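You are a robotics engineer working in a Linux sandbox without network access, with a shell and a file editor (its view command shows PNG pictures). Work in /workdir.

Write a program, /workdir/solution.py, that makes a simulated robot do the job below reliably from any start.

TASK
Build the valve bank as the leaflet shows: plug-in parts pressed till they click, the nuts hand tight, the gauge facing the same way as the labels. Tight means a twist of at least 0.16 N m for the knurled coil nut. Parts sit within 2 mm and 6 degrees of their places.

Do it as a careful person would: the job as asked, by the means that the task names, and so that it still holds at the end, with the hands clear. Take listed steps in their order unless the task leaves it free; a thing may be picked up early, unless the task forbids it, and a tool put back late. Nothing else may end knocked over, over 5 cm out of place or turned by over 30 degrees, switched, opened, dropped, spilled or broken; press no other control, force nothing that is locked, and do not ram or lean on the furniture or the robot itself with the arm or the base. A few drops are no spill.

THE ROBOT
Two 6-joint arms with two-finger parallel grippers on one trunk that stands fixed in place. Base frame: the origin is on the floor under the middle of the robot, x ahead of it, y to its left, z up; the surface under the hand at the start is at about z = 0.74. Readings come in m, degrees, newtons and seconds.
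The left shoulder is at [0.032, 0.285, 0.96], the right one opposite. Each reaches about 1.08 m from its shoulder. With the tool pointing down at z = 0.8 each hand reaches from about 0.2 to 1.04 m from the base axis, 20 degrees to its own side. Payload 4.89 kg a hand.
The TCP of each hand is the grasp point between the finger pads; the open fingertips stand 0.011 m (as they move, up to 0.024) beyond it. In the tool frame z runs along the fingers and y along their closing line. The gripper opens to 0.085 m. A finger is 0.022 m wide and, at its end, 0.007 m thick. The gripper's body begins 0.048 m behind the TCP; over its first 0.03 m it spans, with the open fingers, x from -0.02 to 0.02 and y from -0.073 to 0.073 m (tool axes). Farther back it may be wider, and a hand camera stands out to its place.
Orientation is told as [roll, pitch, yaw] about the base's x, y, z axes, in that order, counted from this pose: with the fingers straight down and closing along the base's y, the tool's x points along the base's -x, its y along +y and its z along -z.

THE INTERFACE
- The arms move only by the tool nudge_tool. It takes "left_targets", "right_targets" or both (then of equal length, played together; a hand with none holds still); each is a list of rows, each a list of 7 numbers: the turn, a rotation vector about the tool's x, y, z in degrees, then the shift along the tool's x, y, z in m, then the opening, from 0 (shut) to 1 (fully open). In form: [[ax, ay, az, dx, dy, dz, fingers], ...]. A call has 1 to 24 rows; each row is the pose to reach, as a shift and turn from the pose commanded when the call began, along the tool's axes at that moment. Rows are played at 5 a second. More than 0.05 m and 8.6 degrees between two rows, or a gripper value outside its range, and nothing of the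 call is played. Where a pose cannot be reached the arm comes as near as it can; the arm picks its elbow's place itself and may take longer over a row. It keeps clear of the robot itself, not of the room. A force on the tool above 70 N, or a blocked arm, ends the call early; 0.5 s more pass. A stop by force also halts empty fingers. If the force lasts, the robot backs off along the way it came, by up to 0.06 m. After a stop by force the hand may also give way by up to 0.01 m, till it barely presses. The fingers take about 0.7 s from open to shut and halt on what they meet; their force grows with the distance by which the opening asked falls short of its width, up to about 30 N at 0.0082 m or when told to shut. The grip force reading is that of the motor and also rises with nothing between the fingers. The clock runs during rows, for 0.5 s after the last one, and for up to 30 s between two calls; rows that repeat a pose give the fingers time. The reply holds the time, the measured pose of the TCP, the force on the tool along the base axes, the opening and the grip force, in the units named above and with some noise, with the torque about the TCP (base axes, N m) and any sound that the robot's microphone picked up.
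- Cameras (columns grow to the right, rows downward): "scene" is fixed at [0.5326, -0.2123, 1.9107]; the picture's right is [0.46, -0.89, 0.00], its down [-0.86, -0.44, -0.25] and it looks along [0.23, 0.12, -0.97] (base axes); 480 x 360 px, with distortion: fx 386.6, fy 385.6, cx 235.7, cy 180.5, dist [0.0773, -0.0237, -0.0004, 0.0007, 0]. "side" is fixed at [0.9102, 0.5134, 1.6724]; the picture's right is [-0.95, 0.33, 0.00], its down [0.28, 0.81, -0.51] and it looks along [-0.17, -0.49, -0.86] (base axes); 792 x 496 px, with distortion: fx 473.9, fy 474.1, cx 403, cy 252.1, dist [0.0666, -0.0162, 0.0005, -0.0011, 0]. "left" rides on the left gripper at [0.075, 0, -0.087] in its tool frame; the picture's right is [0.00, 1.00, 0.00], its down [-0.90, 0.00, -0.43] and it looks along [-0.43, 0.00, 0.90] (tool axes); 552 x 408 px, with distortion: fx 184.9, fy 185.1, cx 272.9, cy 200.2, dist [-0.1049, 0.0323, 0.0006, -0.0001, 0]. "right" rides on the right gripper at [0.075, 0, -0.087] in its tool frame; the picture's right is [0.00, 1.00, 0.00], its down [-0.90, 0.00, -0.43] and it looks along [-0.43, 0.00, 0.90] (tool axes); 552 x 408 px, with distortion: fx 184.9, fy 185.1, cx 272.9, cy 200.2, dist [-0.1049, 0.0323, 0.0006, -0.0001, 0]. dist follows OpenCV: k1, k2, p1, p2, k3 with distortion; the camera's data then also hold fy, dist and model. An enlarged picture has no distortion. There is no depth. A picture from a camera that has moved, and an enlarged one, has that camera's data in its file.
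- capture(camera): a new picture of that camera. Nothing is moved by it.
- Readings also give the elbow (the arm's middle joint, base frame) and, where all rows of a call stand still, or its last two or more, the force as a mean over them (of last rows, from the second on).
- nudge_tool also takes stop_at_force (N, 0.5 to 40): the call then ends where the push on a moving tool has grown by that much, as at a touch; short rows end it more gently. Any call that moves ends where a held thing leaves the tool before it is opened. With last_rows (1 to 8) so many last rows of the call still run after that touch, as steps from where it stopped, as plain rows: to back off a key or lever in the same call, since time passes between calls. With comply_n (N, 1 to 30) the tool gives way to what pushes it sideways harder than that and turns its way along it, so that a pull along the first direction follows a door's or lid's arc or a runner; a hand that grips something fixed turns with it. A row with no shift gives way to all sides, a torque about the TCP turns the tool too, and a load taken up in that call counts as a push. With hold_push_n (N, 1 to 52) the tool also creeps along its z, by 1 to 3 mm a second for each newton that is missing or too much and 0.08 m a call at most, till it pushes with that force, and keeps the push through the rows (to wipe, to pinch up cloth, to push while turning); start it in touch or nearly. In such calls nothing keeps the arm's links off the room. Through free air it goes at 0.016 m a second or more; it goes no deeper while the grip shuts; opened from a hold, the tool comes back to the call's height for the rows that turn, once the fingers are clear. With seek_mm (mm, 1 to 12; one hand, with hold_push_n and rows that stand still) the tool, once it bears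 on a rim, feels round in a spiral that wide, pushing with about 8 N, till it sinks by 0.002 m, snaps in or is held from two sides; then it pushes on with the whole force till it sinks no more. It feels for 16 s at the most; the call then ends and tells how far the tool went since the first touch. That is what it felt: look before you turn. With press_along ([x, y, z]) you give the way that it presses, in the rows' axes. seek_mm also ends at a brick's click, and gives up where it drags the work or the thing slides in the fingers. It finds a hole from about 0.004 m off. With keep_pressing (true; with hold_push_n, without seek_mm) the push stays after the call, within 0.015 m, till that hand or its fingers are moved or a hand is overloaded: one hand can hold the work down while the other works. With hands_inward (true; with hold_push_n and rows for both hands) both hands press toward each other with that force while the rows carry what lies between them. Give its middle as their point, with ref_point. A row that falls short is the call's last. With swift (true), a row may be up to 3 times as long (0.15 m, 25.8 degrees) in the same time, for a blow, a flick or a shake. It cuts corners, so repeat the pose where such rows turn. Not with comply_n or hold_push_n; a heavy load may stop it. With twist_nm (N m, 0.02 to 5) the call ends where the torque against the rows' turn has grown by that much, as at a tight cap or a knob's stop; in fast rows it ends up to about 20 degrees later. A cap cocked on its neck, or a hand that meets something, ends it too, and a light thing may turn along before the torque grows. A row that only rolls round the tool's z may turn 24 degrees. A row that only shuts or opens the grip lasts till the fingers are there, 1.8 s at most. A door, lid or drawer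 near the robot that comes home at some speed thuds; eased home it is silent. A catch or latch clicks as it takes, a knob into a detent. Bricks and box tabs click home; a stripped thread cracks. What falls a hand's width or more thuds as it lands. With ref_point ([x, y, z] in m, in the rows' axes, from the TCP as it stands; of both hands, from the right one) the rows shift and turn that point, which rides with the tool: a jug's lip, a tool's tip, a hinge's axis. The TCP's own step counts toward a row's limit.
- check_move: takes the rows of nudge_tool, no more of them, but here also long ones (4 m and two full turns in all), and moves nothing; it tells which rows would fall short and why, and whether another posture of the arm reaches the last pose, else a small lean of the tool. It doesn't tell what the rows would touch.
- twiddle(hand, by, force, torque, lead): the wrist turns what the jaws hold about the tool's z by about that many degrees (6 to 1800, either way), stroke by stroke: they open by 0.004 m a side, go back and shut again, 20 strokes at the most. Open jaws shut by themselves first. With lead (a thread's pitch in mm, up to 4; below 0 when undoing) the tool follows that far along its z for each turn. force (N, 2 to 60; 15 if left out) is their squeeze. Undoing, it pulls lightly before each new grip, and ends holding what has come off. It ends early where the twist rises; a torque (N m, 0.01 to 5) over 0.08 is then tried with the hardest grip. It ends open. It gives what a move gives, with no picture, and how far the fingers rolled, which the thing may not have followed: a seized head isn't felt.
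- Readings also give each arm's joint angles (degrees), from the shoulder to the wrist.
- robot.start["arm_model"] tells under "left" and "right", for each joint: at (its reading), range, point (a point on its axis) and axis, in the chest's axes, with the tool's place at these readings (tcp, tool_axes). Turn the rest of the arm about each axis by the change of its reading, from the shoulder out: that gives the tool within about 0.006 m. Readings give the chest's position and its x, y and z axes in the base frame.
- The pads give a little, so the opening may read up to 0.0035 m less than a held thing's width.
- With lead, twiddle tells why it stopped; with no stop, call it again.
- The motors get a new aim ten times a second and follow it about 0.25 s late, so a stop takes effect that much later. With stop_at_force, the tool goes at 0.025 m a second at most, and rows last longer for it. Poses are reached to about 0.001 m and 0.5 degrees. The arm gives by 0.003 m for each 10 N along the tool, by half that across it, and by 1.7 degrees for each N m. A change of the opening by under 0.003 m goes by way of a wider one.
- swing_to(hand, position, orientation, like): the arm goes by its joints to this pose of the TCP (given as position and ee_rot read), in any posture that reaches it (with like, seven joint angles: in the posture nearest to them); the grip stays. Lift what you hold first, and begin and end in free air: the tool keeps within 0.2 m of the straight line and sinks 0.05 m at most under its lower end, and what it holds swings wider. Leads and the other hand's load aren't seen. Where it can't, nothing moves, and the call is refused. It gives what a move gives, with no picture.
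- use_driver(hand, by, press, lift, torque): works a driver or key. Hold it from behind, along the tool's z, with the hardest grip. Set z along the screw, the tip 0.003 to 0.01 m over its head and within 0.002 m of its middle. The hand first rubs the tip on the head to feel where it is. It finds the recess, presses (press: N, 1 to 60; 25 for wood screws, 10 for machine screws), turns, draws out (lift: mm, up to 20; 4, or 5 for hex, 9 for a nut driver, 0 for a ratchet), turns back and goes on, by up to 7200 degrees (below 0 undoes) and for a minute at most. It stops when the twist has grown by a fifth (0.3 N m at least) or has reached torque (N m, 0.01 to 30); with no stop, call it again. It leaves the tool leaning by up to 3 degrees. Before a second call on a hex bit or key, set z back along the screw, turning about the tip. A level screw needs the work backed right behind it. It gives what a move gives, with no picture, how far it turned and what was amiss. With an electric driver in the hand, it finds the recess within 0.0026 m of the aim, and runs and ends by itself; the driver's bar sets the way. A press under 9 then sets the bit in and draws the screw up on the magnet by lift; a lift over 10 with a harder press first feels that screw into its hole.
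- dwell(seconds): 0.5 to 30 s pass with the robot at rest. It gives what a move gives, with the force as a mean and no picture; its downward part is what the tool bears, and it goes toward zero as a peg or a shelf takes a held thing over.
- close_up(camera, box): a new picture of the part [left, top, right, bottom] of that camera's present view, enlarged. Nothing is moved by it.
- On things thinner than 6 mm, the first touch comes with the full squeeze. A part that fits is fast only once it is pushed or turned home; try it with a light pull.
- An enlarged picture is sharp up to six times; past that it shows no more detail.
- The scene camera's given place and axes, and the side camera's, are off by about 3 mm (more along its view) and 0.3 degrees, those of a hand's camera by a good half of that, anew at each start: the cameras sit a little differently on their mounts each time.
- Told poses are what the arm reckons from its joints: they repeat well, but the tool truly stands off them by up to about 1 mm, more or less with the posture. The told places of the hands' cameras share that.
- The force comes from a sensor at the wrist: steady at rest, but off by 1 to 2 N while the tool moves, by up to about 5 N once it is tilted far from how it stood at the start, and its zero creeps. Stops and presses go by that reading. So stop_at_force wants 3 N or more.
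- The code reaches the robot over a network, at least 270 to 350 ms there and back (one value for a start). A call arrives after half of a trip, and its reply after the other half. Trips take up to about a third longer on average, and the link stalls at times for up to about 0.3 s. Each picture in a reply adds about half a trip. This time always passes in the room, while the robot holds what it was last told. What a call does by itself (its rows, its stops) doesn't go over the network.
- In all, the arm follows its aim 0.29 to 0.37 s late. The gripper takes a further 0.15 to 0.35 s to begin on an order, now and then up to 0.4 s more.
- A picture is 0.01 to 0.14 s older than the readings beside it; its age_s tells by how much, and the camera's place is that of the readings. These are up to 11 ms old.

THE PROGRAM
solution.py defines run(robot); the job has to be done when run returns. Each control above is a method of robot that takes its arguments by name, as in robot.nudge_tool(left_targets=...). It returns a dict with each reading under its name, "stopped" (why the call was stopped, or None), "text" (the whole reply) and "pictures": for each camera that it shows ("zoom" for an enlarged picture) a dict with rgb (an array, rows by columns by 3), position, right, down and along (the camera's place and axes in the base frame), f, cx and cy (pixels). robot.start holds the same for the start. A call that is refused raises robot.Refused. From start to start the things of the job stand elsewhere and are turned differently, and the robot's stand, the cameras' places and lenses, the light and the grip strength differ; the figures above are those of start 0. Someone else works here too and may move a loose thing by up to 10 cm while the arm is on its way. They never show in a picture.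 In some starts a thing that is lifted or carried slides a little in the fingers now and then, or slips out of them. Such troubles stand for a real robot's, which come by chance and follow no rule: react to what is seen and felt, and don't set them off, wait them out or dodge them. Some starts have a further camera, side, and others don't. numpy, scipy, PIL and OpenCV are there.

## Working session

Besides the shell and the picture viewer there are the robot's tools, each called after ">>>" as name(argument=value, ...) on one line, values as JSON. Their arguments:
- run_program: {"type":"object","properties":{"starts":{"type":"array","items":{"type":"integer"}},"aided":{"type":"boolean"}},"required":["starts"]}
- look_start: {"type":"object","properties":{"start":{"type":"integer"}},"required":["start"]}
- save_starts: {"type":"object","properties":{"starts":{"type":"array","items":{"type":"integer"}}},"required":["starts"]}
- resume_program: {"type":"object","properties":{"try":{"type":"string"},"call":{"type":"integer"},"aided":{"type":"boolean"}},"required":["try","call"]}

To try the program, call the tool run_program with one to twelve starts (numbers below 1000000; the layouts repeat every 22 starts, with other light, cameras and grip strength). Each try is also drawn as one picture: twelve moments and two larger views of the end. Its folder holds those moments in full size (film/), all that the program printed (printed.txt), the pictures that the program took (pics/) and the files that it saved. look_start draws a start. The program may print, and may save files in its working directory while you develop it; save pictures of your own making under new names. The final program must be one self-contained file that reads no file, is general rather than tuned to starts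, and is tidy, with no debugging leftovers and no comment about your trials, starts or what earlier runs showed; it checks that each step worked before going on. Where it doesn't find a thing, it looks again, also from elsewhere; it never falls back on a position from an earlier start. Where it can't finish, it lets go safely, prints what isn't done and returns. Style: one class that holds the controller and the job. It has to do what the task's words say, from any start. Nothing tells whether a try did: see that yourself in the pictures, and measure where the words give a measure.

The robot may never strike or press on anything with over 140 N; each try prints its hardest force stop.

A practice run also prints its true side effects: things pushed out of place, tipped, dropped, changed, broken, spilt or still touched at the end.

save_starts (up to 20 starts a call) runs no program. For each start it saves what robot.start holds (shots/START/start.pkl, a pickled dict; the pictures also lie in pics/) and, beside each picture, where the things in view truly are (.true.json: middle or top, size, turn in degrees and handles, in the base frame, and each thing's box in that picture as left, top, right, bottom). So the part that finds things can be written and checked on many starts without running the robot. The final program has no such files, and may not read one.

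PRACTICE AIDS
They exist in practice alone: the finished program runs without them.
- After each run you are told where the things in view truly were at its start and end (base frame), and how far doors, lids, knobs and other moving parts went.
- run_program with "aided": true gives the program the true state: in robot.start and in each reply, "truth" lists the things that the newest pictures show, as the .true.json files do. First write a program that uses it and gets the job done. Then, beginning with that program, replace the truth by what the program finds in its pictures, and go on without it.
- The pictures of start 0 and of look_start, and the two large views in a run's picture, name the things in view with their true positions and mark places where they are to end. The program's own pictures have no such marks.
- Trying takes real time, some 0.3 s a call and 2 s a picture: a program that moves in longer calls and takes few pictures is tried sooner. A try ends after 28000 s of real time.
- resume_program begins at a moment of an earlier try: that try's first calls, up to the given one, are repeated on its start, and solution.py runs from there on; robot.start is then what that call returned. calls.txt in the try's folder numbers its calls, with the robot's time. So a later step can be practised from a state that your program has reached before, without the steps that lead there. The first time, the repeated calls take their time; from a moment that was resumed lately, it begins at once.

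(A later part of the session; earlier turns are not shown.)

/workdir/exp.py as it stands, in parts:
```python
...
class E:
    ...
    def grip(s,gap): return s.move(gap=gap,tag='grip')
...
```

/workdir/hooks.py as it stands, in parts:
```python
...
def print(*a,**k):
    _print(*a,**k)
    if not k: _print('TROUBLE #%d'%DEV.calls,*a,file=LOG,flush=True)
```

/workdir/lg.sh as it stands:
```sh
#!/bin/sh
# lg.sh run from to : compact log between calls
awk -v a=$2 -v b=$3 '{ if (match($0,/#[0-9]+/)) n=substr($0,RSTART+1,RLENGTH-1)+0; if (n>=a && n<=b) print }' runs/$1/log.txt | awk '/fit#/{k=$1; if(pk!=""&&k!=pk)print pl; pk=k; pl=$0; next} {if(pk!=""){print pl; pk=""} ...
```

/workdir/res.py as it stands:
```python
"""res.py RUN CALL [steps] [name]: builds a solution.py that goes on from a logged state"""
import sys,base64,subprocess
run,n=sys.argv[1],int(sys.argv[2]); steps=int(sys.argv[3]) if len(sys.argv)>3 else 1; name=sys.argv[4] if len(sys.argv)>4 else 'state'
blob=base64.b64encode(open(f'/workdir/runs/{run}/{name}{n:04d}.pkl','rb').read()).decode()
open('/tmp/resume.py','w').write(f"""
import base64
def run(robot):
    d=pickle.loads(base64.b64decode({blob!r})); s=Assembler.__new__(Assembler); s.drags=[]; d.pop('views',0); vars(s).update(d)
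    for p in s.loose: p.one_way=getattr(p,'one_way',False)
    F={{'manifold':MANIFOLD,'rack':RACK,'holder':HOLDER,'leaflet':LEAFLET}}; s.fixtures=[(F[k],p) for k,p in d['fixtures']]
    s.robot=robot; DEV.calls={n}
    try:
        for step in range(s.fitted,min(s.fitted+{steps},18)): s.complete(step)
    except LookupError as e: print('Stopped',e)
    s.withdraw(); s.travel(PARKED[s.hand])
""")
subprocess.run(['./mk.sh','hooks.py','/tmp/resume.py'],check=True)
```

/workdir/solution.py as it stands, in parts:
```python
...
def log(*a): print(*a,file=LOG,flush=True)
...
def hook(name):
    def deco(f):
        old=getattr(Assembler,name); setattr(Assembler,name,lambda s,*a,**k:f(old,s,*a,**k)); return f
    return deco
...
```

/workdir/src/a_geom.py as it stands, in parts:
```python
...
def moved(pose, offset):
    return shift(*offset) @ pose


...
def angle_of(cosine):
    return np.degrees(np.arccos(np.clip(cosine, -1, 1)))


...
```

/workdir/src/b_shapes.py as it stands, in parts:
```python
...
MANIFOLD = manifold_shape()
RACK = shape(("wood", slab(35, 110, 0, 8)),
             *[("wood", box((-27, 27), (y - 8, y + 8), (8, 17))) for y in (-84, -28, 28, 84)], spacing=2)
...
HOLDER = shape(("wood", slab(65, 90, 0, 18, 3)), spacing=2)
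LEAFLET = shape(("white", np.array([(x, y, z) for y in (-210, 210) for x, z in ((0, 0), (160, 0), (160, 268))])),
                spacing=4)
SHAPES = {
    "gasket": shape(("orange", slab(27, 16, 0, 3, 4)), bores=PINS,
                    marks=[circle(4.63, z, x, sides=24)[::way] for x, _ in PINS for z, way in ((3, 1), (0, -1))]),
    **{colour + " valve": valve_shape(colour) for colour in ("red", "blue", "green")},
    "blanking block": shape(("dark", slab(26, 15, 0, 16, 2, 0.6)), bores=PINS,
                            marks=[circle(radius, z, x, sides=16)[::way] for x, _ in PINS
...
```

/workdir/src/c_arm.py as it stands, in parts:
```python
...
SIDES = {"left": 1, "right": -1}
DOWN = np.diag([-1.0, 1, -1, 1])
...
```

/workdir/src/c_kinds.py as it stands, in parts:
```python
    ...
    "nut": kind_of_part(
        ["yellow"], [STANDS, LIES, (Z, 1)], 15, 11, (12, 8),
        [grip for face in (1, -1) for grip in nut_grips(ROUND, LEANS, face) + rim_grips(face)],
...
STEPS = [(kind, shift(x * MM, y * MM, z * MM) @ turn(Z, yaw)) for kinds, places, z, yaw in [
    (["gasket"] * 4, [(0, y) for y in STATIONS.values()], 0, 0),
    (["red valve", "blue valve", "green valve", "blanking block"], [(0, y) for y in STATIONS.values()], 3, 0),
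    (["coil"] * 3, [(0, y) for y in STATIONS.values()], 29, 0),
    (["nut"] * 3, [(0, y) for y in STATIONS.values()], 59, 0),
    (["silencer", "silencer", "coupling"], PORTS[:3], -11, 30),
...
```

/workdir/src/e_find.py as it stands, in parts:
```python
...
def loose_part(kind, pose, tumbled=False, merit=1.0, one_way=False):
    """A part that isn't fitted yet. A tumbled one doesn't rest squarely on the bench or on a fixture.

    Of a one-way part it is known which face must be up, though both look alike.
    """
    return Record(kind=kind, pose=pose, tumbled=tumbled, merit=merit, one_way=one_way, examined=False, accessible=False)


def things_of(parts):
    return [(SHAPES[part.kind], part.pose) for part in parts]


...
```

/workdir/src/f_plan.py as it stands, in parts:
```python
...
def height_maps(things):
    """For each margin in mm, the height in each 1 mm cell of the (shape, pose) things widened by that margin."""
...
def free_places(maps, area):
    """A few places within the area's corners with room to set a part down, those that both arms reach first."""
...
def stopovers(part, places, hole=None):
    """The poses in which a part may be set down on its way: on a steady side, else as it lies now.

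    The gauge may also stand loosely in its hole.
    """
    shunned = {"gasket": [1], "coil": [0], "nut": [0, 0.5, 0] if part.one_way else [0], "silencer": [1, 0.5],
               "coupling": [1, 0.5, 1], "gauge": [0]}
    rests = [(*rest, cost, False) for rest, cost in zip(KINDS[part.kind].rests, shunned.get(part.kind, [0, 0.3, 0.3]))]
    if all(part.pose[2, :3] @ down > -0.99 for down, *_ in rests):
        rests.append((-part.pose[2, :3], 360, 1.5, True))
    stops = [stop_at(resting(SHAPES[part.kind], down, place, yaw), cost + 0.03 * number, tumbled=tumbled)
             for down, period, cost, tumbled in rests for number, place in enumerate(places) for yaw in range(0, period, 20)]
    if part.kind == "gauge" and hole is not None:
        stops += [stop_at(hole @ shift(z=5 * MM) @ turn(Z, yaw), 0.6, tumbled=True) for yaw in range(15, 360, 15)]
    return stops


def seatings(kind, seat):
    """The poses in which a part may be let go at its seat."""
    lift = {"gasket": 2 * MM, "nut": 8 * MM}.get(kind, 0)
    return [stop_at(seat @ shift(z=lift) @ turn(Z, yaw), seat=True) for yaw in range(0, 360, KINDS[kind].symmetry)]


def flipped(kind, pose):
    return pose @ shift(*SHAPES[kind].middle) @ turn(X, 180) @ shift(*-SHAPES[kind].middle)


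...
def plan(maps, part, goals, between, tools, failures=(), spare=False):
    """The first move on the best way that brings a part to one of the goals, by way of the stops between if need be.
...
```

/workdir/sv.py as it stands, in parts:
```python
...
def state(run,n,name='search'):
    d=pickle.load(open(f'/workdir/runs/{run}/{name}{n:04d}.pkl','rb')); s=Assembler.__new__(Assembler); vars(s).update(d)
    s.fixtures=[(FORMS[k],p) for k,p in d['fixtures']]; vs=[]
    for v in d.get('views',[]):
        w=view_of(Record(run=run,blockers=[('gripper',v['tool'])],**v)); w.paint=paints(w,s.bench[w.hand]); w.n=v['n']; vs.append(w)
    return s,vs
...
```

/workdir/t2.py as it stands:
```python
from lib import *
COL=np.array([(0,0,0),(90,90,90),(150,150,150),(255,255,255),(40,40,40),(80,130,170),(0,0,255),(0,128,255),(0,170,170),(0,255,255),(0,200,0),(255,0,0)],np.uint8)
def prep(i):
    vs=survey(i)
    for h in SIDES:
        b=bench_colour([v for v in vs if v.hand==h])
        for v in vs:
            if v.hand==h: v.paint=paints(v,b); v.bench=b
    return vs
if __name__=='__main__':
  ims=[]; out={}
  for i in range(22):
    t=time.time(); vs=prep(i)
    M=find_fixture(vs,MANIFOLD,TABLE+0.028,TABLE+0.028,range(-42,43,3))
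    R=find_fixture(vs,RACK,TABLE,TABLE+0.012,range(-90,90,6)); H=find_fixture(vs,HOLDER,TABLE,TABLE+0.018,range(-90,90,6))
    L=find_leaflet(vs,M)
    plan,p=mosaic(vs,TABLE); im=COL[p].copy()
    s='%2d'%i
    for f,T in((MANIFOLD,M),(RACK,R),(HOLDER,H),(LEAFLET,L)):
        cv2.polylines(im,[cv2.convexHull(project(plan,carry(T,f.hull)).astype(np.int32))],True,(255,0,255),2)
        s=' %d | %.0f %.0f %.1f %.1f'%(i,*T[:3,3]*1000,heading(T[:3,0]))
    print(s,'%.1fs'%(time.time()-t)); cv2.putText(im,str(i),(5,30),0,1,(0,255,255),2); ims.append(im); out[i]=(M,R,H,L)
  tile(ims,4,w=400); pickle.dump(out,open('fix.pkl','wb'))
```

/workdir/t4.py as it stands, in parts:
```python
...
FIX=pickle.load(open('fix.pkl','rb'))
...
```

```bash
cd /workdir && sed -i 's/\["yellow"\], \[STANDS, LIES, (Z, 1)\], 15/["yellow"], [STANDS, LIES], 15/' src/c_kinds.py && sed -i 's/"nut": \[0, 0.5, 0\] if/"nut": [0, 0.5] if/' src/f_plan.py && cat t6.py t8.py lib.py sv.py
```

```text
from t4 import *
PARTS=pickle.load(open('parts.pkl','rb'))
def sim(i):
    t0=time.time(); M=FIX[i][0].copy(); M[2,3]=0.768; fixed=list(zip((MANIFOLD,RACK,HOLDER,LEAFLET),(M,*FIX[i][1:])))
    parts=[loose_part(k,p) for k,p in PARTS[i]]
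    area=np.array([p.pose[:3,3] for p in parts]+[T[:3,3] for _,T in fixed])
    out=''; n=0; tools={h:moved(DOWN,(0.45,0.58*SIDES[h],1.05)) for h in SIDES}
    for kind,seat in STEPS:
        s=''
        for k in range(5):
            ms=[]
            for p in [p for p in parts if p.kind==kind]:
                maps=height_maps(fixed+things_of([q for q in parts if q is not p]))
                m=plan(maps,p,seatings(kind,M@seat),stopovers(p,free_places(maps,area),M@STEPS[17][1]),tools)
                if m: ms.append(m); m.maps=maps
                if m and m.cost<1.7: break
            if not ms:
                s+='FAIL'; p=[p for p in parts if p.kind==kind][0]; maps=height_maps(fixed+things_of([q for q in parts if q is not p]))
                def feas(stops):
                    o=set()
                    for st in stops:
                        for h in SIDES:
                            for j in np.flatnonzero(np.isfinite(grip_costs(kind,st,h,None,())))[:150]:
                                g=KINDS[kind].grips[j]
                                if best_fit(maps,h,[q@g.pose for q in stroke(kind,st)],g.width): o.add((h[0],int(j)))
                    return sorted(o)
                a=feas([stop_at(q) for q in likenesses(p)]); b=feas(seatings(kind,M@seat)[:2])
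                s+='(%s yaw%.0f pick %s seat %s) '%((carry(inverse(M),p.pose[:3,3])*1000).round(),heading(p.pose[:3,2] if p.pose[2,2]<0.9 else p.pose[:3,0]),a if len(a)<8 else len(a),b if len(b)<8 else len(b)); parts=[q for q in parts if q is not p]; fixed.append((SHAPES[kind],M@seat)); break
            m=min(ms,key=lambda m:m.cost); n+=1
            a,b=m.source@m.grip.pose,m.target.pose@m.grip.pose
            r=route(m.maps,m.hand,tools[m.hand],shift(z=HOVER)@a,m.grip.width+0.01); tools[m.hand]=shift(z=HOVER)@b
            s+='%s%.0f>%.0f%s%s%s '%(m.hand[0].upper(),angle_of(-a[2,2]),angle_of(-b[2,2]),'s' if m.grip.width<0.011 else '','!'*int(m.taking<0.003)+'?'*int(m.leaving<0.003),'' if r else 'NOROUTE')
            m.part.pose=m.target.pose
            if m.target.seat: parts=[q for q in parts if q is not m.part]; fixed.append((SHAPES[kind],M@seat)); break
        if s!='R0>0 ' and ('FAIL' in s or 'NOR' in s or not os.environ.get('Q')): out+=kind[:3]+':'+s
    out and print(i,(M[:2,3]*1000).round(),n,'%.0fs'%(time.time()-t0),out,flush=True)
if __name__=='__main__':
    from multiprocessing import Pool
    cv2.setNumThreads(1)
    for k,K in KINDS.items():
        if k in('blue valve','green valve'): continue
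        d=[depth_in(SHAPES[k],carry(g.pose,gripper_points(round(g.width*1000)+1))).max()*1000 for g in K.grips]
        print(k,len(d),'%.1f'%max(d),end='; ')
    print()
    ids=[int(a) for a in sys.argv[1:]] or list(range(22))
    with Pool(2) as p: p.map(sim,ids,1)
from t4 import *
PARTS=pickle.load(open('parts.pkl','rb'))
RESTS={'gasket':[-Z],'valve':[-Z,Y,Y,-Y],'block':[-Z,-Z,Y,X,Z],'coil':[-Z,Y],'nut':[-Z,-Z,Y],'silencer':[Y],'coupling':[Y,Y,Y,Z],'gauge':[X,-X,(0,0.91,-0.42),(0,-0.91,-0.42)]}
def scene(seed):
    rng=np.random.default_rng(seed); i=seed%22; step=rng.integers(18); kind,seat=STEPS[step]
    M=FIX[i][0].copy(); M[2,3]=0.768; fixed=list(zip((MANIFOLD,RACK,HOLDER,LEAFLET),(M,*FIX[i][1:])))
    parts=[loose_part(k,p) for k,p in PARTS[i]]
    area=np.array([p.pose[:3,3] for p in parts]+[T[:3,3] for _,T in fixed])
    for k,s in STEPS[:step+1]:
        c=[p for p in parts if p.kind==k]; me=c[rng.integers(len(c))]; parts=[p for p in parts if p is not me]
    fixed+=[(SHAPES[k],M@s) for k,s in STEPS[:step]]
    form=SHAPES[kind]; R=RESTS[kind.split()[-1]]; down=np.array(R[rng.integers(len(R))],float)
    things=fixed+things_of(parts); u=rng.random()
    for n in range(300):
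        place=me.pose[:3,3]*(1-u)+u*(M@seat)[:3,3]+rng.normal(size=3)*(0.025+n*0.0005); place[2]=TABLE; where='table'
        for f,T,lv,nm in ((MANIFOLD,M,0.768,'manif'),(HOLDER,FIX[i][2],0.758,'holder'),(RACK,FIX[i][1],0.757,'rack')):
            if depth_in(f,carry(inverse(T),np.array([*place[:2],lv-0.012])))>0.003: place[2]=lv; where=nm
        if kind=='gasket' and where=='rack': continue
        pose=resting(form,down,place,rng.random()*360)
        if place[0]>0.55 and all(overlap((form,pose),t)<0.3*MM for t in things): break
    return Record(i=i,step=step,kind=kind,M=M,fixed=fixed,parts=parts,part=loose_part(kind,pose),area=area,down=down,where=where,seat=M@seat)
def sim(seed):
    s=scene(seed); t0=time.time(); tools={h:moved(DOWN,(0.45,0.58*SIDES[h],1.05)) for h in SIDES}
    maps=height_maps(s.fixed+things_of(s.parts))
    for spare in (False,True):
        m=plan(maps,s.part,seatings(s.kind,s.seat),stopovers(s.part,free_places(maps,s.area),s.M@STEPS[17][1]),tools,(),spare)
        if m: break
    L=inverse(s.M)@s.part.pose; dt=time.time()-t0; extra=''
    if not m:
        things=s.fixed+things_of(s.parts); tried=[]
        for k in range(3):
            t1=time.time(); p=plan_drag(things,s.part,tried)
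            if p is None: extra+=' nodrag %.0fs'%(time.time()-t1); break
            extra+=' drag %s tilt %.0f %.0fs'%((p[2]*1000).round()[:2],angle_of(-p[1][0][2,2]),time.time()-t1)
            pose=moved(s.part.pose,p[2]); c=carry(inverse(s.M)@pose,SHAPES[s.kind].middle)
            if s.where=='manif' and abs(c[0])>0.045:
                pose=moved(pose,-0.028*Z); s.where='table'
                while overlap((SHAPES[s.kind],pose),s.fixed[0])>0.3*MM: pose=moved(pose,np.sign(c[0])*X*MM)
            s.part=loose_part(s.kind,pose)
            if plan(maps,s.part,seatings(s.kind,s.seat),stopovers(s.part,free_places(maps,s.area),s.M@STEPS[17][1]),tools,(),True): extra+=' OK'; break
    if not m or dt>25: print(seed,'FAIL' if not m else 'slow','L%d M%.2f'%(s.i,s.M[0,3]),s.step+1,s.kind,s.down,s.where,(carry(L,SHAPES[s.kind].middle)*1000).round(),'z',L[:3,2].round(1),'%.0fs'%dt,extra,flush=True)
    return s.kind.split()[-1],m is not None,(m.moves if m else 0),dt
if __name__=='__main__':
    from multiprocessing import Pool
    cv2.setNumThreads(1); np.set_printoptions(precision=2,suppress=True,linewidth=200)
    ids=[int(a) for a in sys.argv[1:]]
    if len(ids)==2 and ids[1]>ids[0]+30: ids=range(*ids)
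    with Pool(2) as p: r=p.map(sim,ids,1)
    print('ok',sum(x[1] for x in r),'of',len(r),Counter(x[2] for x in r),Counter(x[0] for x in r if not x[1]),'mean %.1fs'%np.mean([x[3] for x in r]))
import glob,pickle,sys,time,os
for f in sorted(glob.glob('/workdir/src/[a-f]_*.py')): exec(compile(open(f).read(),f,'exec'))
exec(open('/workdir/dev.py').read())
from util import truth
def survey(i):
    out=[]
    for d in pickle.load(open(glob.glob(f'/workdir/runs/01[34]_start{i}/survey.pkl')[0],'rb')):
        v=make_view(d['pic'],d['pose']); v.tool=d['tool']; v.hand=d['hand']; v.blockers=[(gripper(85),d['tool'])]; out.append(v)
    return out
def tile(ims,cols,path='/workdir/v.png',w=None):
    ims=list(ims)
    if w: ims=[cv2.resize(i,(w,int(w*i.shape[0]/i.shape[1])),interpolation=cv2.INTER_AREA) for i in ims]
    ims=[cv2.resize(i,ims[0].shape[1::-1]) for i in ims]
    while len(ims)%cols: ims.append(ims[0]*0)
    cv2.imwrite(path,np.vstack([np.hstack(ims[i:i+cols]) for i in range(0,len(ims),cols)]))
def ortho_of(vs,z=0.74,res=0.002,get=lambda v:v.rgb):
    xs=np.arange(1.25,0.5,-res); ys=np.arange(0.62,-0.92,-res)
    P=np.stack([*np.meshgrid(xs,ys,indexing='ij'),np.full((len(xs),len(ys)),z)],-1)
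    best=np.full(P.shape[:2],9.); out=np.zeros(P.shape,np.uint8)
    for v in vs:
        px=project(v,P); ok=in_picture(v,px)&(px[...,1]<v.size[1]-45); d=np.where(ok,length((P-v.eye)[...,:2]),9)
        im=cv2.remap(get(v),px.astype(np.float32),None,cv2.INTER_LINEAR); m=d<best; out[m]=im[m]; best=np.minimum(best,d)
    return out
"""re-run a logged search with the present code"""
from rp import *
exec(compile(open('/workdir/src/g_job.py').read(),'g_job','exec'))
def state(run,n,name='search'):
    d=pickle.load(open(f'/workdir/runs/{run}/{name}{n:04d}.pkl','rb')); s=Assembler.__new__(Assembler); vars(s).update(d)
    s.fixtures=[(FORMS[k],p) for k,p in d['fixtures']]; vs=[]
    for v in d.get('views',[]):
        w=view_of(Record(run=run,blockers=[('gripper',v['tool'])],**v)); w.paint=paints(w,s.bench[w.hand]); w.n=v['n']; vs.append(w)
    return s,vs
def brief(s,p):
    L=inverse(s.manifold)@p.pose; m=SHAPES[p.kind].middle
    return '%s%s %s up%s m%.2f'%(p.kind,'T'*p.tumbled,(carry(L,m)*1000).round().astype(int).tolist(),(L[:3,2].round(2)+0).tolist(),p.merit)
def crop(v,point,form=None,pose=None,half=60,out=300):
    c=project(v,point); k=out/(2*half); A=np.array([[k,0,out/2-k*c[0]],[0,k,out/2-k*c[1]]])
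    im=cv2.warpAffine(np.ascontiguousarray(v.rgb[:,:,::-1]),A,(out,out),flags=cv2.INTER_CUBIC)
    if form is not None:
        for u in model_edges(v,form,pose)[1]: cv2.circle(im,tuple(int(x) for x in (A@[*u,1])*16),9,(255,255,0),-1,cv2.LINE_AA,4)
    return im
def one(arg):
    run,n=arg.split(':'); s,vs=state(run if '_' in run else '018_start'+run,int(n)); before=list(s.loose); t=time.time(); s.search(vs)
    kind=STEPS[s.fitted][0]
    new=[p for p in s.loose if all(q.kind!=p.kind or length((q.pose-p.pose)[:3,3])>0.007 for q in before)]
    print(arg,kind,'%.0fs'%(time.time()-t),[brief(s,p) for p in new],s.missing() or '',flush=True)
    p=([p for p in new if p.kind==kind] or new or [None])[0]
    if p is None: return [crop(v,s.suspects[-1],half=150) for v in vs[:5]]
    return [crop(v,carry(p.pose,SHAPES[p.kind].middle),SHAPES[p.kind],p.pose) for v in (vs*2)[:5]]
if __name__=='__main__':
    from multiprocessing import Pool
    cv2.setNumThreads(1)
    with Pool(2) as p: r=p.map(one,sys.argv[1:],1)
    sheet(sum(r,[]),5)
```

```bash
cd /workdir && export OMP_NUM_THREADS=1 OPENBLAS_NUM_THREADS=1 && cat > t15.py <<'E'
from t4 import *
PARTS=pickle.load(open('parts.pkl','rb'))
def sim(i):
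    t0=time.time(); M=FIX[i][0].copy(); M[2,3]=0.768; fixed=list(zip((MANIFOLD,RACK,HOLDER,LEAFLET),(M,*FIX[i][1:])))
    parts=[loose_part(k,p) for k,p in PARTS[i]]; step=11+i%3
    area=np.array([p.pose[:3,3] for p in parts]+[T[:3,3] for _,T in fixed])
    for k,s in STEPS[:step+1]:
        me=[p for p in parts if p.kind==k][0]; parts=[p for p in parts if p is not me]
    fixed+=[(SHAPES[k],M@s) for k,s in STEPS[:step]]; seat=M@STEPS[step][1]
    part=loose_part('nut',flipped('nut',seat),one_way=True); tools={h:moved(DOWN,(0.45,0.58*SIDES[h],1.05)) for h in SIDES}
    maps=height_maps(fixed+things_of(parts)); out=''
    for k in range(6):
        m=plan(maps,part,seatings('nut',seat),stopovers(part,free_places(maps,area)),tools)
        if not m: out+='FAIL'; break
        a,b=m.source@m.grip.pose,m.target.pose@m.grip.pose
        out+='%s%.0f>%.0f up%.1f sl%.0f/%.0f  '%(m.hand[0].upper(),angle_of(-a[2,2]),angle_of(-b[2,2]),m.target.pose[2,2],m.taking*1000,m.leaving*1000)
        part.pose=m.target.pose
        if m.target.seat: break
    print(i,(M[:2,3]*1000).round(),'%.0fs'%(time.time()-t0),out,flush=True)
if __name__=='__main__':
    from multiprocessing import Pool
    cv2.setNumThreads(1)
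    with Pool(2) as p: p.map(sim,range(22),1)
E
python3 t15.py
```

```text
0 [ 851. -170.] 1s L45>45 up0.0 sl6/6  L54>36 up1.0 sl6/6  
1 [ 900. -120.] 1s L45>45 up0.0 sl6/6  R54>36 up1.0 sl6/6  
2 [ 901. -120.] 1s L54>36 up0.0 sl5/6  R54>36 up1.0 sl6/6  
3 [ 901. -120.] 1s L45>45 up0.0 sl5/6  L45>45 up1.0 sl6/6  
4 [ 850. -171.] 1s L45>45 up0.0 sl5/6  L54>36 up1.0 sl6/6  
5 [ 850. -121.] 1s L45>45 up0.0 sl5/6  L54>36 up1.0 sl6/6  
6 [ 900. -121.] 1s L45>45 up0.0 sl6/6  L54>36 up1.0 sl6/6  
7 [ 851. -172.] 1s L45>45 up0.0 sl6/6  R45>45 up1.0 sl6/6  
8 [ 850. -120.] 1s L45>45 up0.0 sl6/6  L54>36 up1.0 sl6/6  
9 [ 850. -121.] 1s L45>45 up0.0 sl6/6  L54>36 up1.0 sl6/6  
10 [ 850. -220.] 1s L45>45 up0.0 sl6/6  R45>45 up1.0 sl6/6  
11 [ 901. -120.] 1s L54>36 up0.0 sl5/6  R45>45 up1.0 sl6/6  
12 [ 849. -170.] 1s L45>45 up0.0 sl5/6  L54>36 up1.0 sl6/6  
13 [ 850. -170.] 1s L45>45 up0.0 sl6/6  R54>36 up1.0 sl6/6  
14 [ 849. -171.] 1s R45>45 up0.0 sl6/6  L45>45 up1.0 sl6/6  
15 [ 851. -171.] 1s L45>45 up0.0 sl5/6  L54>36 up1.0 sl6/6  
16 [ 850. -170.] 1s L45>45 up0.0 sl5/6  L54>36 up1.0 sl6/6  
17 [ 851. -170.] 1s R45>45 up0.0 sl6/6  R54>36 up1.0 sl6/6  
18 [ 851. -220.] 1s L45>45 up0.0 sl6/6  R45>45 up1.0 sl6/6  
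19 [ 901. -170.] 1s L54>36 up0.0 sl5/6  R54>36 up1.0 sl6/6  
20 [ 850. -121.] 1s L45>45 up0.0 sl6/6  L54>36 up1.0 sl6/6  
21 [ 850. -170.] 1s L45>45 up0.0 sl6/6  L45>45 up1.0 sl6/6  
```

```bash
cd /workdir && ls runs/018_start29/state06*; python3 - <<'E'
import pickle,sys
sys.argv=['x']
from sv import *
s,_=state('018_start29',647,'state'); print(s.fitted,[vars(p).keys() for p in s.loose][:1],vars(s).keys())
E
python3 res.py 018_start29 647 1 && cat >> solution.py <<'E'

@hook('take')
def _(old,s,m):
    r=s.robot.capture(camera='scene'); DEV.calls+=1
    log('TRUTH',[(t['centre'],t['tilt']) for t in r.get('truth',[]) if 'nut' in t['name']])
    return old(s,m)
@hook('screw_down')
def _(old,s,step):
    x=old(s,step); r=s.robot.capture(camera=s.hand); DEV.calls+=1
    log('SCREWED',x,[(t['centre'],t['tilt']) for t in r.get('truth',[]) if 'nut' in t['name']])
    return x
E
```

```text
runs/018_start29/state0619.pkl
runs/018_start29/state0647.pkl
runs/018_start29/state0667.pkl
runs/018_start29/state0685.pkl
runs/018_start29/state0689.pkl
12 [dict_keys(['kind', 'pose', 'tumbled', 'merit', 'examined', 'accessible'])] dict_keys(['hand', 'gaps', 'free_force', 'offsets', 'mounts', 'bench', 'manifold', 'area', 'loose', 'load', 'fitted', 'clicks_due', 'pressed_again', 'suspects', 'failures', 'reading', 'fixtures', 'lenses'])
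```

>>> resume_program(try="018_start29", call=647, aided=true)

```text
start 29: the program ran to its end; ended at 2260 s after 302 calls; force stops 0; side effects: none; picture: runs/023_start29/film.png
truly, at the start (base frame, m): valve gasket middle [0.657, -0.024, 0.758], turned -93.0 degrees; valve gasket middle [0.654, -0.08, 0.758], turned -93.0 degrees; valve gasket middle [0.652, -0.136, 0.758], turned -93.0 degrees; valve gasket middle [0.649, -0.192, 0.758], turned -93.0 degrees; solenoid coil middle [0.658, 0.038, 0.755], turned 179.0 degrees; solenoid coil middle [0.847, 0.235, 0.755], turned 43.0 degrees; solenoid coil middle [0.767, 0.017, 0.755], turned 171.0 degrees; plug-in valve middle [0.899, 0.132, 0.773], turned 129.0 degrees; plug-in valve middle [0.772, 0.34, 0.773], turned 102.0 degrees; plug-in valve middle [0.653, 0.212, 0.773], turned 165.0 degrees; knurled coil nut middle [0.724, 0.158, 0.746], turned 174.0 degrees; knurled coil nut middle [0.652, 0.124, 0.746], turned -74.0 degrees; knurled coil nut middle [0.732, -0.259, 0.746], turned -164.0 degrees; blanking block middle [0.742, -0.561, 0.748], turned -73.0 degrees; manifold gauge middle [0.7, -0.374, 0.751], turned 127.0 degrees; supply coupling middle [0.927, -0.217, 0.758], turned 35.0 degrees
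truly, at the end (base frame, m): valve gasket middle [0.849, -0.257, 0.77], turned -90.0 degrees; valve gasket middle [0.849, -0.2, 0.77], turned -90.0 degrees; valve gasket middle [0.85, -0.142, 0.77], turned -90.0 degrees; valve gasket middle [0.85, -0.084, 0.77], turned -90.0 degrees; solenoid coil middle [0.849, -0.141, 0.812], turned 87.0 degrees; solenoid coil middle [0.849, -0.199, 0.812], turned -13.0 degrees; solenoid coil middle [0.849, -0.084, 0.812], turned -172.0 degrees; plug-in valve middle [0.85, -0.083, 0.804], turned 90.0 degrees; plug-in valve middle [0.849, -0.141, 0.804], turned 90.0 degrees; plug-in valve middle [0.849, -0.2, 0.805], turned 90.0 degrees; knurled coil nut middle [0.724, 0.158, 0.746], turned 174.0 degrees; knurled coil nut middle [0.849, -0.141, 0.833], turned 106.0 degrees; knurled coil nut middle [0.85, -0.083, 0.833], turned -167.0 degrees; blanking block middle [0.849, -0.257, 0.779], turned 90.0 degrees; manifold gauge middle [0.7, -0.374, 0.751], turned 127.0 degrees; supply coupling middle [0.927, -0.217, 0.758], turned 35.0 degrees
Step 13, nut: the nut has slipped out of the fingers
```

```bash
cd /workdir && ls runs | tail -2 && grep -E "TRUTH|SCREWED|TAKE|TROUBLE|FAST|SEARCH|HEIGHT|install<" runs/023_start29/log.txt | cut -c1-220; grep twist runs/023_start29/log.txt | awk '{printf "%s ",$2}'
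```

```text
022_start46
023_start29
TRUTH [([0.724, 0.158, 0.746], 0), ([0.677, 0.07, 0.746], 180), ([0.85, -0.083, 0.833], 0)]
TAKE after #648 nut right [677.2  70.2 740. ] -> [ 850.  -141.8  835. ] seat tilt 0>0 w26 gc0.0 slack 6.0 6.0 cost 1.11 1
  #665 1483s install<advance<complete r [ 850.3 -144.   854.1] [  0.1  -1.4 -75.3] F [0.5 0.5 1. ] Tz -0.04 gap 26.1 31.4  
FAST False
SCREWED False [([0.724, 0.158, 0.746], 0), ([0.849, -0.142, 0.833], 180), ([0.85, -0.083, 0.833], 0)]
TRUTH [([0.724, 0.158, 0.746], 0), ([0.849, -0.142, 0.833], 180), ([0.85, -0.083, 0.833], 0)]
TAKE after #787 nut left [ 850.  -141.8  839. ] -> [672.1  74.4 753.1] stop tilt 45>45 w26 gc0.5 slack 6.0 6.0 cost 7.31 2
TRUTH [([0.724, 0.158, 0.746], 0), ([0.67, 0.08, 0.753], 90), ([0.85, -0.083, 0.833], 0)]
TAKE after #807 nut right [672.7  74.3 753.1] -> [ 850.  -141.8  835. ] seat tilt 54>36 w26 gc0.5 slack 6.0 6.0 cost 3.39 1
TROUBLE #818 Step 13, nut: the nut has slipped out of the fingers
SEARCH #835 6 views 2s new: ['nut [-67, 176, -22] up[0.0, 0.0, 1.0] m0.71'] low: ['silencer [253, -299, -20] up[-0.72, 0.69, 0.0] m0.31'] missing ['coupling']
SEARCH #856 10 views 12s new: ['silencer [204, -235, -7] up[0.0, 0.0, 1.0] m0.69', 'coupling [77, -47, -10] up[0.0, 0.0, 1.0] m0.64'] low: [] missing []
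TRUTH [([0.724, 0.158, 0.746], 0), ([0.782, 0.006, 0.746], 0), ([0.85, -0.083, 0.833], 0)]
TAKE after #857 nut right [782.2   4.9 740. ] -> [ 850.  -141.8  835. ] seat tilt 0>0 w26 gc0.0 slack 6.0 6.0 cost 1.11 1
  #874 2048s install<advance<complete r [ 849.1 -141.2  861.5] [  0.1   0.  -75.4] F [ 0.7 -0.3  3.3] Tz -0.03 gap 26.1 31.6  
SCREWED True [([0.724, 0.158, 0.746], 0), ([0.849, -0.141, 0.833], 0), ([0.85, -0.083, 0.833], 0)]
HEIGHT nut 0.2 due 0
-0.040 -0.050 -0.020 -0.050 -0.030 -0.040 -0.020 -0.040 -0.030 -0.050 -0.030 -0.030 -0.050 -0.040 -0.030 -0.040 -0.040 -0.040 -0.040 -0.040 -0.040 -0.040 -0.020 -0.040 -0.040 -0.040 -0.009 -0.040 -0.010 -0.040 -0.040 -0.030 -0.050 -0.040 -0.060 -0.040 -0.030 -0.040 -0.040 -0.050 -0.020 -0.040 -0.030 -0.050 -0.040 -0.070 -0.040 -0.040 -0.030 -0.050 -0.031 -0.040 -0.030 -0.060 -0.050 -0.060 -0.031 -0.061 -0.030 -0.040 -0.030 -0.050 -0.030 -0.050 -0.020 -0.050 -0.040 -0.060 -0.050 -0.070 0.220 -0.060 0.180 -0.060 
```

```bash
cd /workdir && ./lg.sh 023_start29 778 822 200
```

```text
 #778 1847s fingers<screw_down<secure r [849.4 -140.8 855.2] [-0.2 -0.2 102.8] F [0.8 0.2 0. ] Tz -0.06 gap 26.1 31.3 
 #779 1848s move<held_fast<screw_down r [849.2 -141. 856.7] [-0.2 -0.2 102.8] F [0.2 -0.1 0.1] Tz -0.05 gap 26.1 31.3 
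 #780 1850s move<held_fast<screw_down r [849.4 -140.9 858. ] [-0.2 -0.2 102.8] F [0.6 0.2 -0.7] Tz -0.06 gap 26.1 31.6 
 #781 1851s move<held_fast<screw_down r [849.5 -140.9 859.9] [-0.2 -0.2 102.8] F [0.6 0.3 -0.7] Tz -0.06 gap 26.1 31.8 
 #782 1852s move<held_fast<screw_down r [849.6 -140.8 860.9] [-0.2 -0.2 102.8] F [0.3 0.2 -0.4] Tz -0.06 gap 26.1 31.5 
FAST False
 #783 1853s lower<screw_down<secure r [849.2 -141.1 856. ] [0. 0.2 102.9] F [0.3 2. 0.6] Tz -0.05 gap 26.1 32.3 
 #784 1856s fingers<screw_down<secure r [849.2 -141.1 855.9] [0. 0.2 102.9] F [0.1 -0.2 0.2] Tz -0.05 gap 35.5 0.1 
 #785 1857s rise<screw_down<secure r [849.2 -141.5 901.1] [0. 0.2 102.9] F [0.6 0.3 -0.1] Tz -0.05 gap 35.5 0.1 
SCREWED False [([0.724, 0.158, 0.746], 0), ([0.849, -0.142, 0.833], 180), ([0.85, -0.083, 0.833], 0)]
TRUTH [([0.724, 0.158, 0.746], 0), ([0.849, -0.142, 0.833], 180), ([0.85, -0.083, 0.833], 0)]
TAKE after #787 nut left [850. -141.8 839. ] -> [672.1 74.4 753.1] stop tilt 45>45 w26 gc0.5 slack 6.0 6.0 cost 7.31 2
 #788 1864s travel<use<take r [449.2 -579.5 1049.8] [0. 0.1 -0.2] F [0.4 0.3 0. ] Tz -0.06 gap 35.5 0.1 
 #789 1866s fingers<travel<take l [450.3 580. 1050.1] [-0.2 -0.1 0. ] F [-1.4 -0.9 1. ] Tz -0.01 gap 37.4 0.0 
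 #790 1873s travel<take<advance l [850.9 -126.6 894.2] [-0.1 -44.6 -89.7] F [-2.3 -1.4 1.4] Tz 0.18 gap 37.4 0.1 
 #791 1875s travel<take<advance l [850.8 -127.6 894.3] [-0.1 -44.6 -89.7] F [-1.1 -1.4 1.3] Tz 0.06 gap 37.4 0.0 
 #792 1876s move<settle<travel l [849.1 -128.5 897.4] [-0.3 -45.1 -89.5] F [-1.2 -1. 1.2] Tz 0.07 gap 37.4 0.0 
 fit#793 nut 0.86 [849.5 -140.6 839.6] d [-0.5 1.2 0.6] [0. 0. 1.4]
 #794 1878s move<settle<take l [849.3 -127.5 897.9] [0.4 -45.2 -89. ] F [-1.6 -1.6 0.9] Tz 0.13 gap 37.4 0.0 
 #795 1881s lower<take<advance l [849.5 -127.5 853.8] [-0.3 -45. -88.6] F [-1.5 -1.7 1.5] Tz 0.12 gap 37.4 0.0 
 fit#796 nut 0.89 [849.4 -137.6 839.6] d [-0.1 3. 0. ] [0. -0. 1.1]
 #797 1883s fingers<take<advance l [849.5 -127.5 854. ] [-0.3 -45. -88.6] F [-1.4 -2. 2.1] Tz 0.11 gap 26.1 31.2 
 fit#798 nut 0.66 [849.7 -144.3 838.4] d [0. 0.3 0.1] [-0.1 -0. -0. ]
 #799 1886s rise<take<advance l [849.1 -127.6 898.2] [-0.4 -45. -88.5] F [-1.7 -1.9 1.8] Tz 0.14 gap 26.1 31.4 
 #800 1890s travel<bring<set_down l [676.8 61.3 809.4] [0.2 45.1 -69.8] F [-1.5 -0.5 0.6] Tz -0.14 gap 26.1 31.6 
 fit#801 nut 0.97 [671.8 76.5 794. ] d [0.1 -0.2 1.7] [-0.2 -0.1 -0.1]
 #802 1892s move<settle<set_down l [676.9 60.8 807.9] [0.3 45. -69.7] F [-0.8 -0.4 0.6] Tz -0.07 gap 26.1 31.6 
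 #803 1895s lower<set_down<advance l [677.1 60.9 767.3] [-0.7 44.9 -70.4] F [-1. -0.4 0.7] Tz -0.09 gap 26.1 31.9 
 #804 1896s lower<set_down<advance l [677.6 60.8 766.5] [-0.5 45. -70.3] F [-1.6 0. 1.2] Tz -0.14 gap 26.1 31.7 STOP4 
 #805 1898s fingers<let_go<set_down l [677.6 60.8 766.5] [-0.5 45. -70.3] F [-1.2 -0.4 0.9] Tz -0.11 gap 37.4 0.1 
 #806 1900s rise<let_go<set_down l [677.2 61. 811.1] [-0.4 44.9 -70.3] F [-0.5 -0.3 -0.1] Tz -0.06 gap 37.4 0.1 
TRUTH [([0.724, 0.158, 0.746], 0), ([0.67, 0.08, 0.753], 90), ([0.85, -0.083, 0.833], 0)]
TAKE after #807 nut right [672.7 74.3 753.1] -> [850. -141.8 835. ] seat tilt 54>36 w26 gc0.5 slack 6.0 6.0 cost 3.39 1
 #808 1905s travel<use<take l [449.5 579.1 1051.1] [0.1 -0.4 -0.3] F [-0.7 -1.1 1.5] Tz -0.01 gap 37.4 0.0 
 #809 1906s move<settle<travel l [450.3 580.2 1049.8] [0.2 0.2 0.2] F [-0.4 -1. 1.3] Tz -0.01 gap 37.4 0.1 
 #810 1908s fingers<travel<take r [449.1 -579.5 1049.9] [0. 0.1 -0.2] F [0.4 0.2 0.1] Tz -0.05 gap 37.8 0.1 
 #811 1914s travel<take<advance r [663.2 100.4 809.1] [0.1 53.9 109.9] F [1.3 3.3 1.6] Tz -0.33 gap 37.8 0.0 
 fit#812 nut 0.82 [672.1 75. 753.3] d [-0.6 0.6 0.1] [0. 0. -0.4]
 #813 1917s lower<take<advance r [662.6 101.2 764.1] [0. 53.8 109.8] F [1.5 2.9 0.8] Tz -0.34 gap 37.8 0.1 
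 fit#814 nut 0.89 [671.6 75. 753. ] d [-0.4 0. -0.3] [0. 0. 0.2]
 #815 1920s fingers<take<advance r [662.6 101.1 763.9] [0.1 53.8 109.9] F [1.4 2.9 1.3] Tz -0.32 gap 26.1 31.8 
 fit#816 nut 0.94 [672. 74.8 753. ] d [0.1 -0.5 -0.2] [0.3 0.1 -0. ]
 #817 1922s rise<take<advance r [662.4 101.1 809. ] [0.1 53.8 109.9] F [1.7 3.2 0.1] Tz -0.39 gap 26.1 31.3 
 #818 1926s travel<bring<enter r [780.6 -85.5 873.8] [-23.8 -24.8 37.5] F [1.9 0. 0.5] Tz -0.09 gap 0.0 25.7 STOP19 the held thing left the tool; the commanded pose is now the measured one
TROUBLE #818 Step 13, nut: the nut has slipped out of the fingers
WITHDRAW
 #819 1928s fingers<withdraw<complete r [779.8 -83.9 873.7] [-24.1 -24.6 37.7] F [1.5 -0.1 0.8] Tz -0.04 gap 5.9 0.1 
 #820 1930s rise<withdraw<complete r [776.4 -77.4 917.3] [-24.1 -24.5 37.7] F [1.8 0.7 0.1] Tz -0.12 gap 5.9 0.1 
 #821 1932s fingers<travel<overlook r [776.5 -77.4 917.5] [-24.1 -24.6 37.7] F [1.5 1. 0.5] Tz -0.14 gap 85.0 0.0 
 #822 1935s travel<overlook<views_of r [810.9 -85.3 938.9] [0. 0. 0.] F [-0.3 -0.3 -0.3] Tz -0.06 gap 85.0 0.1 
```

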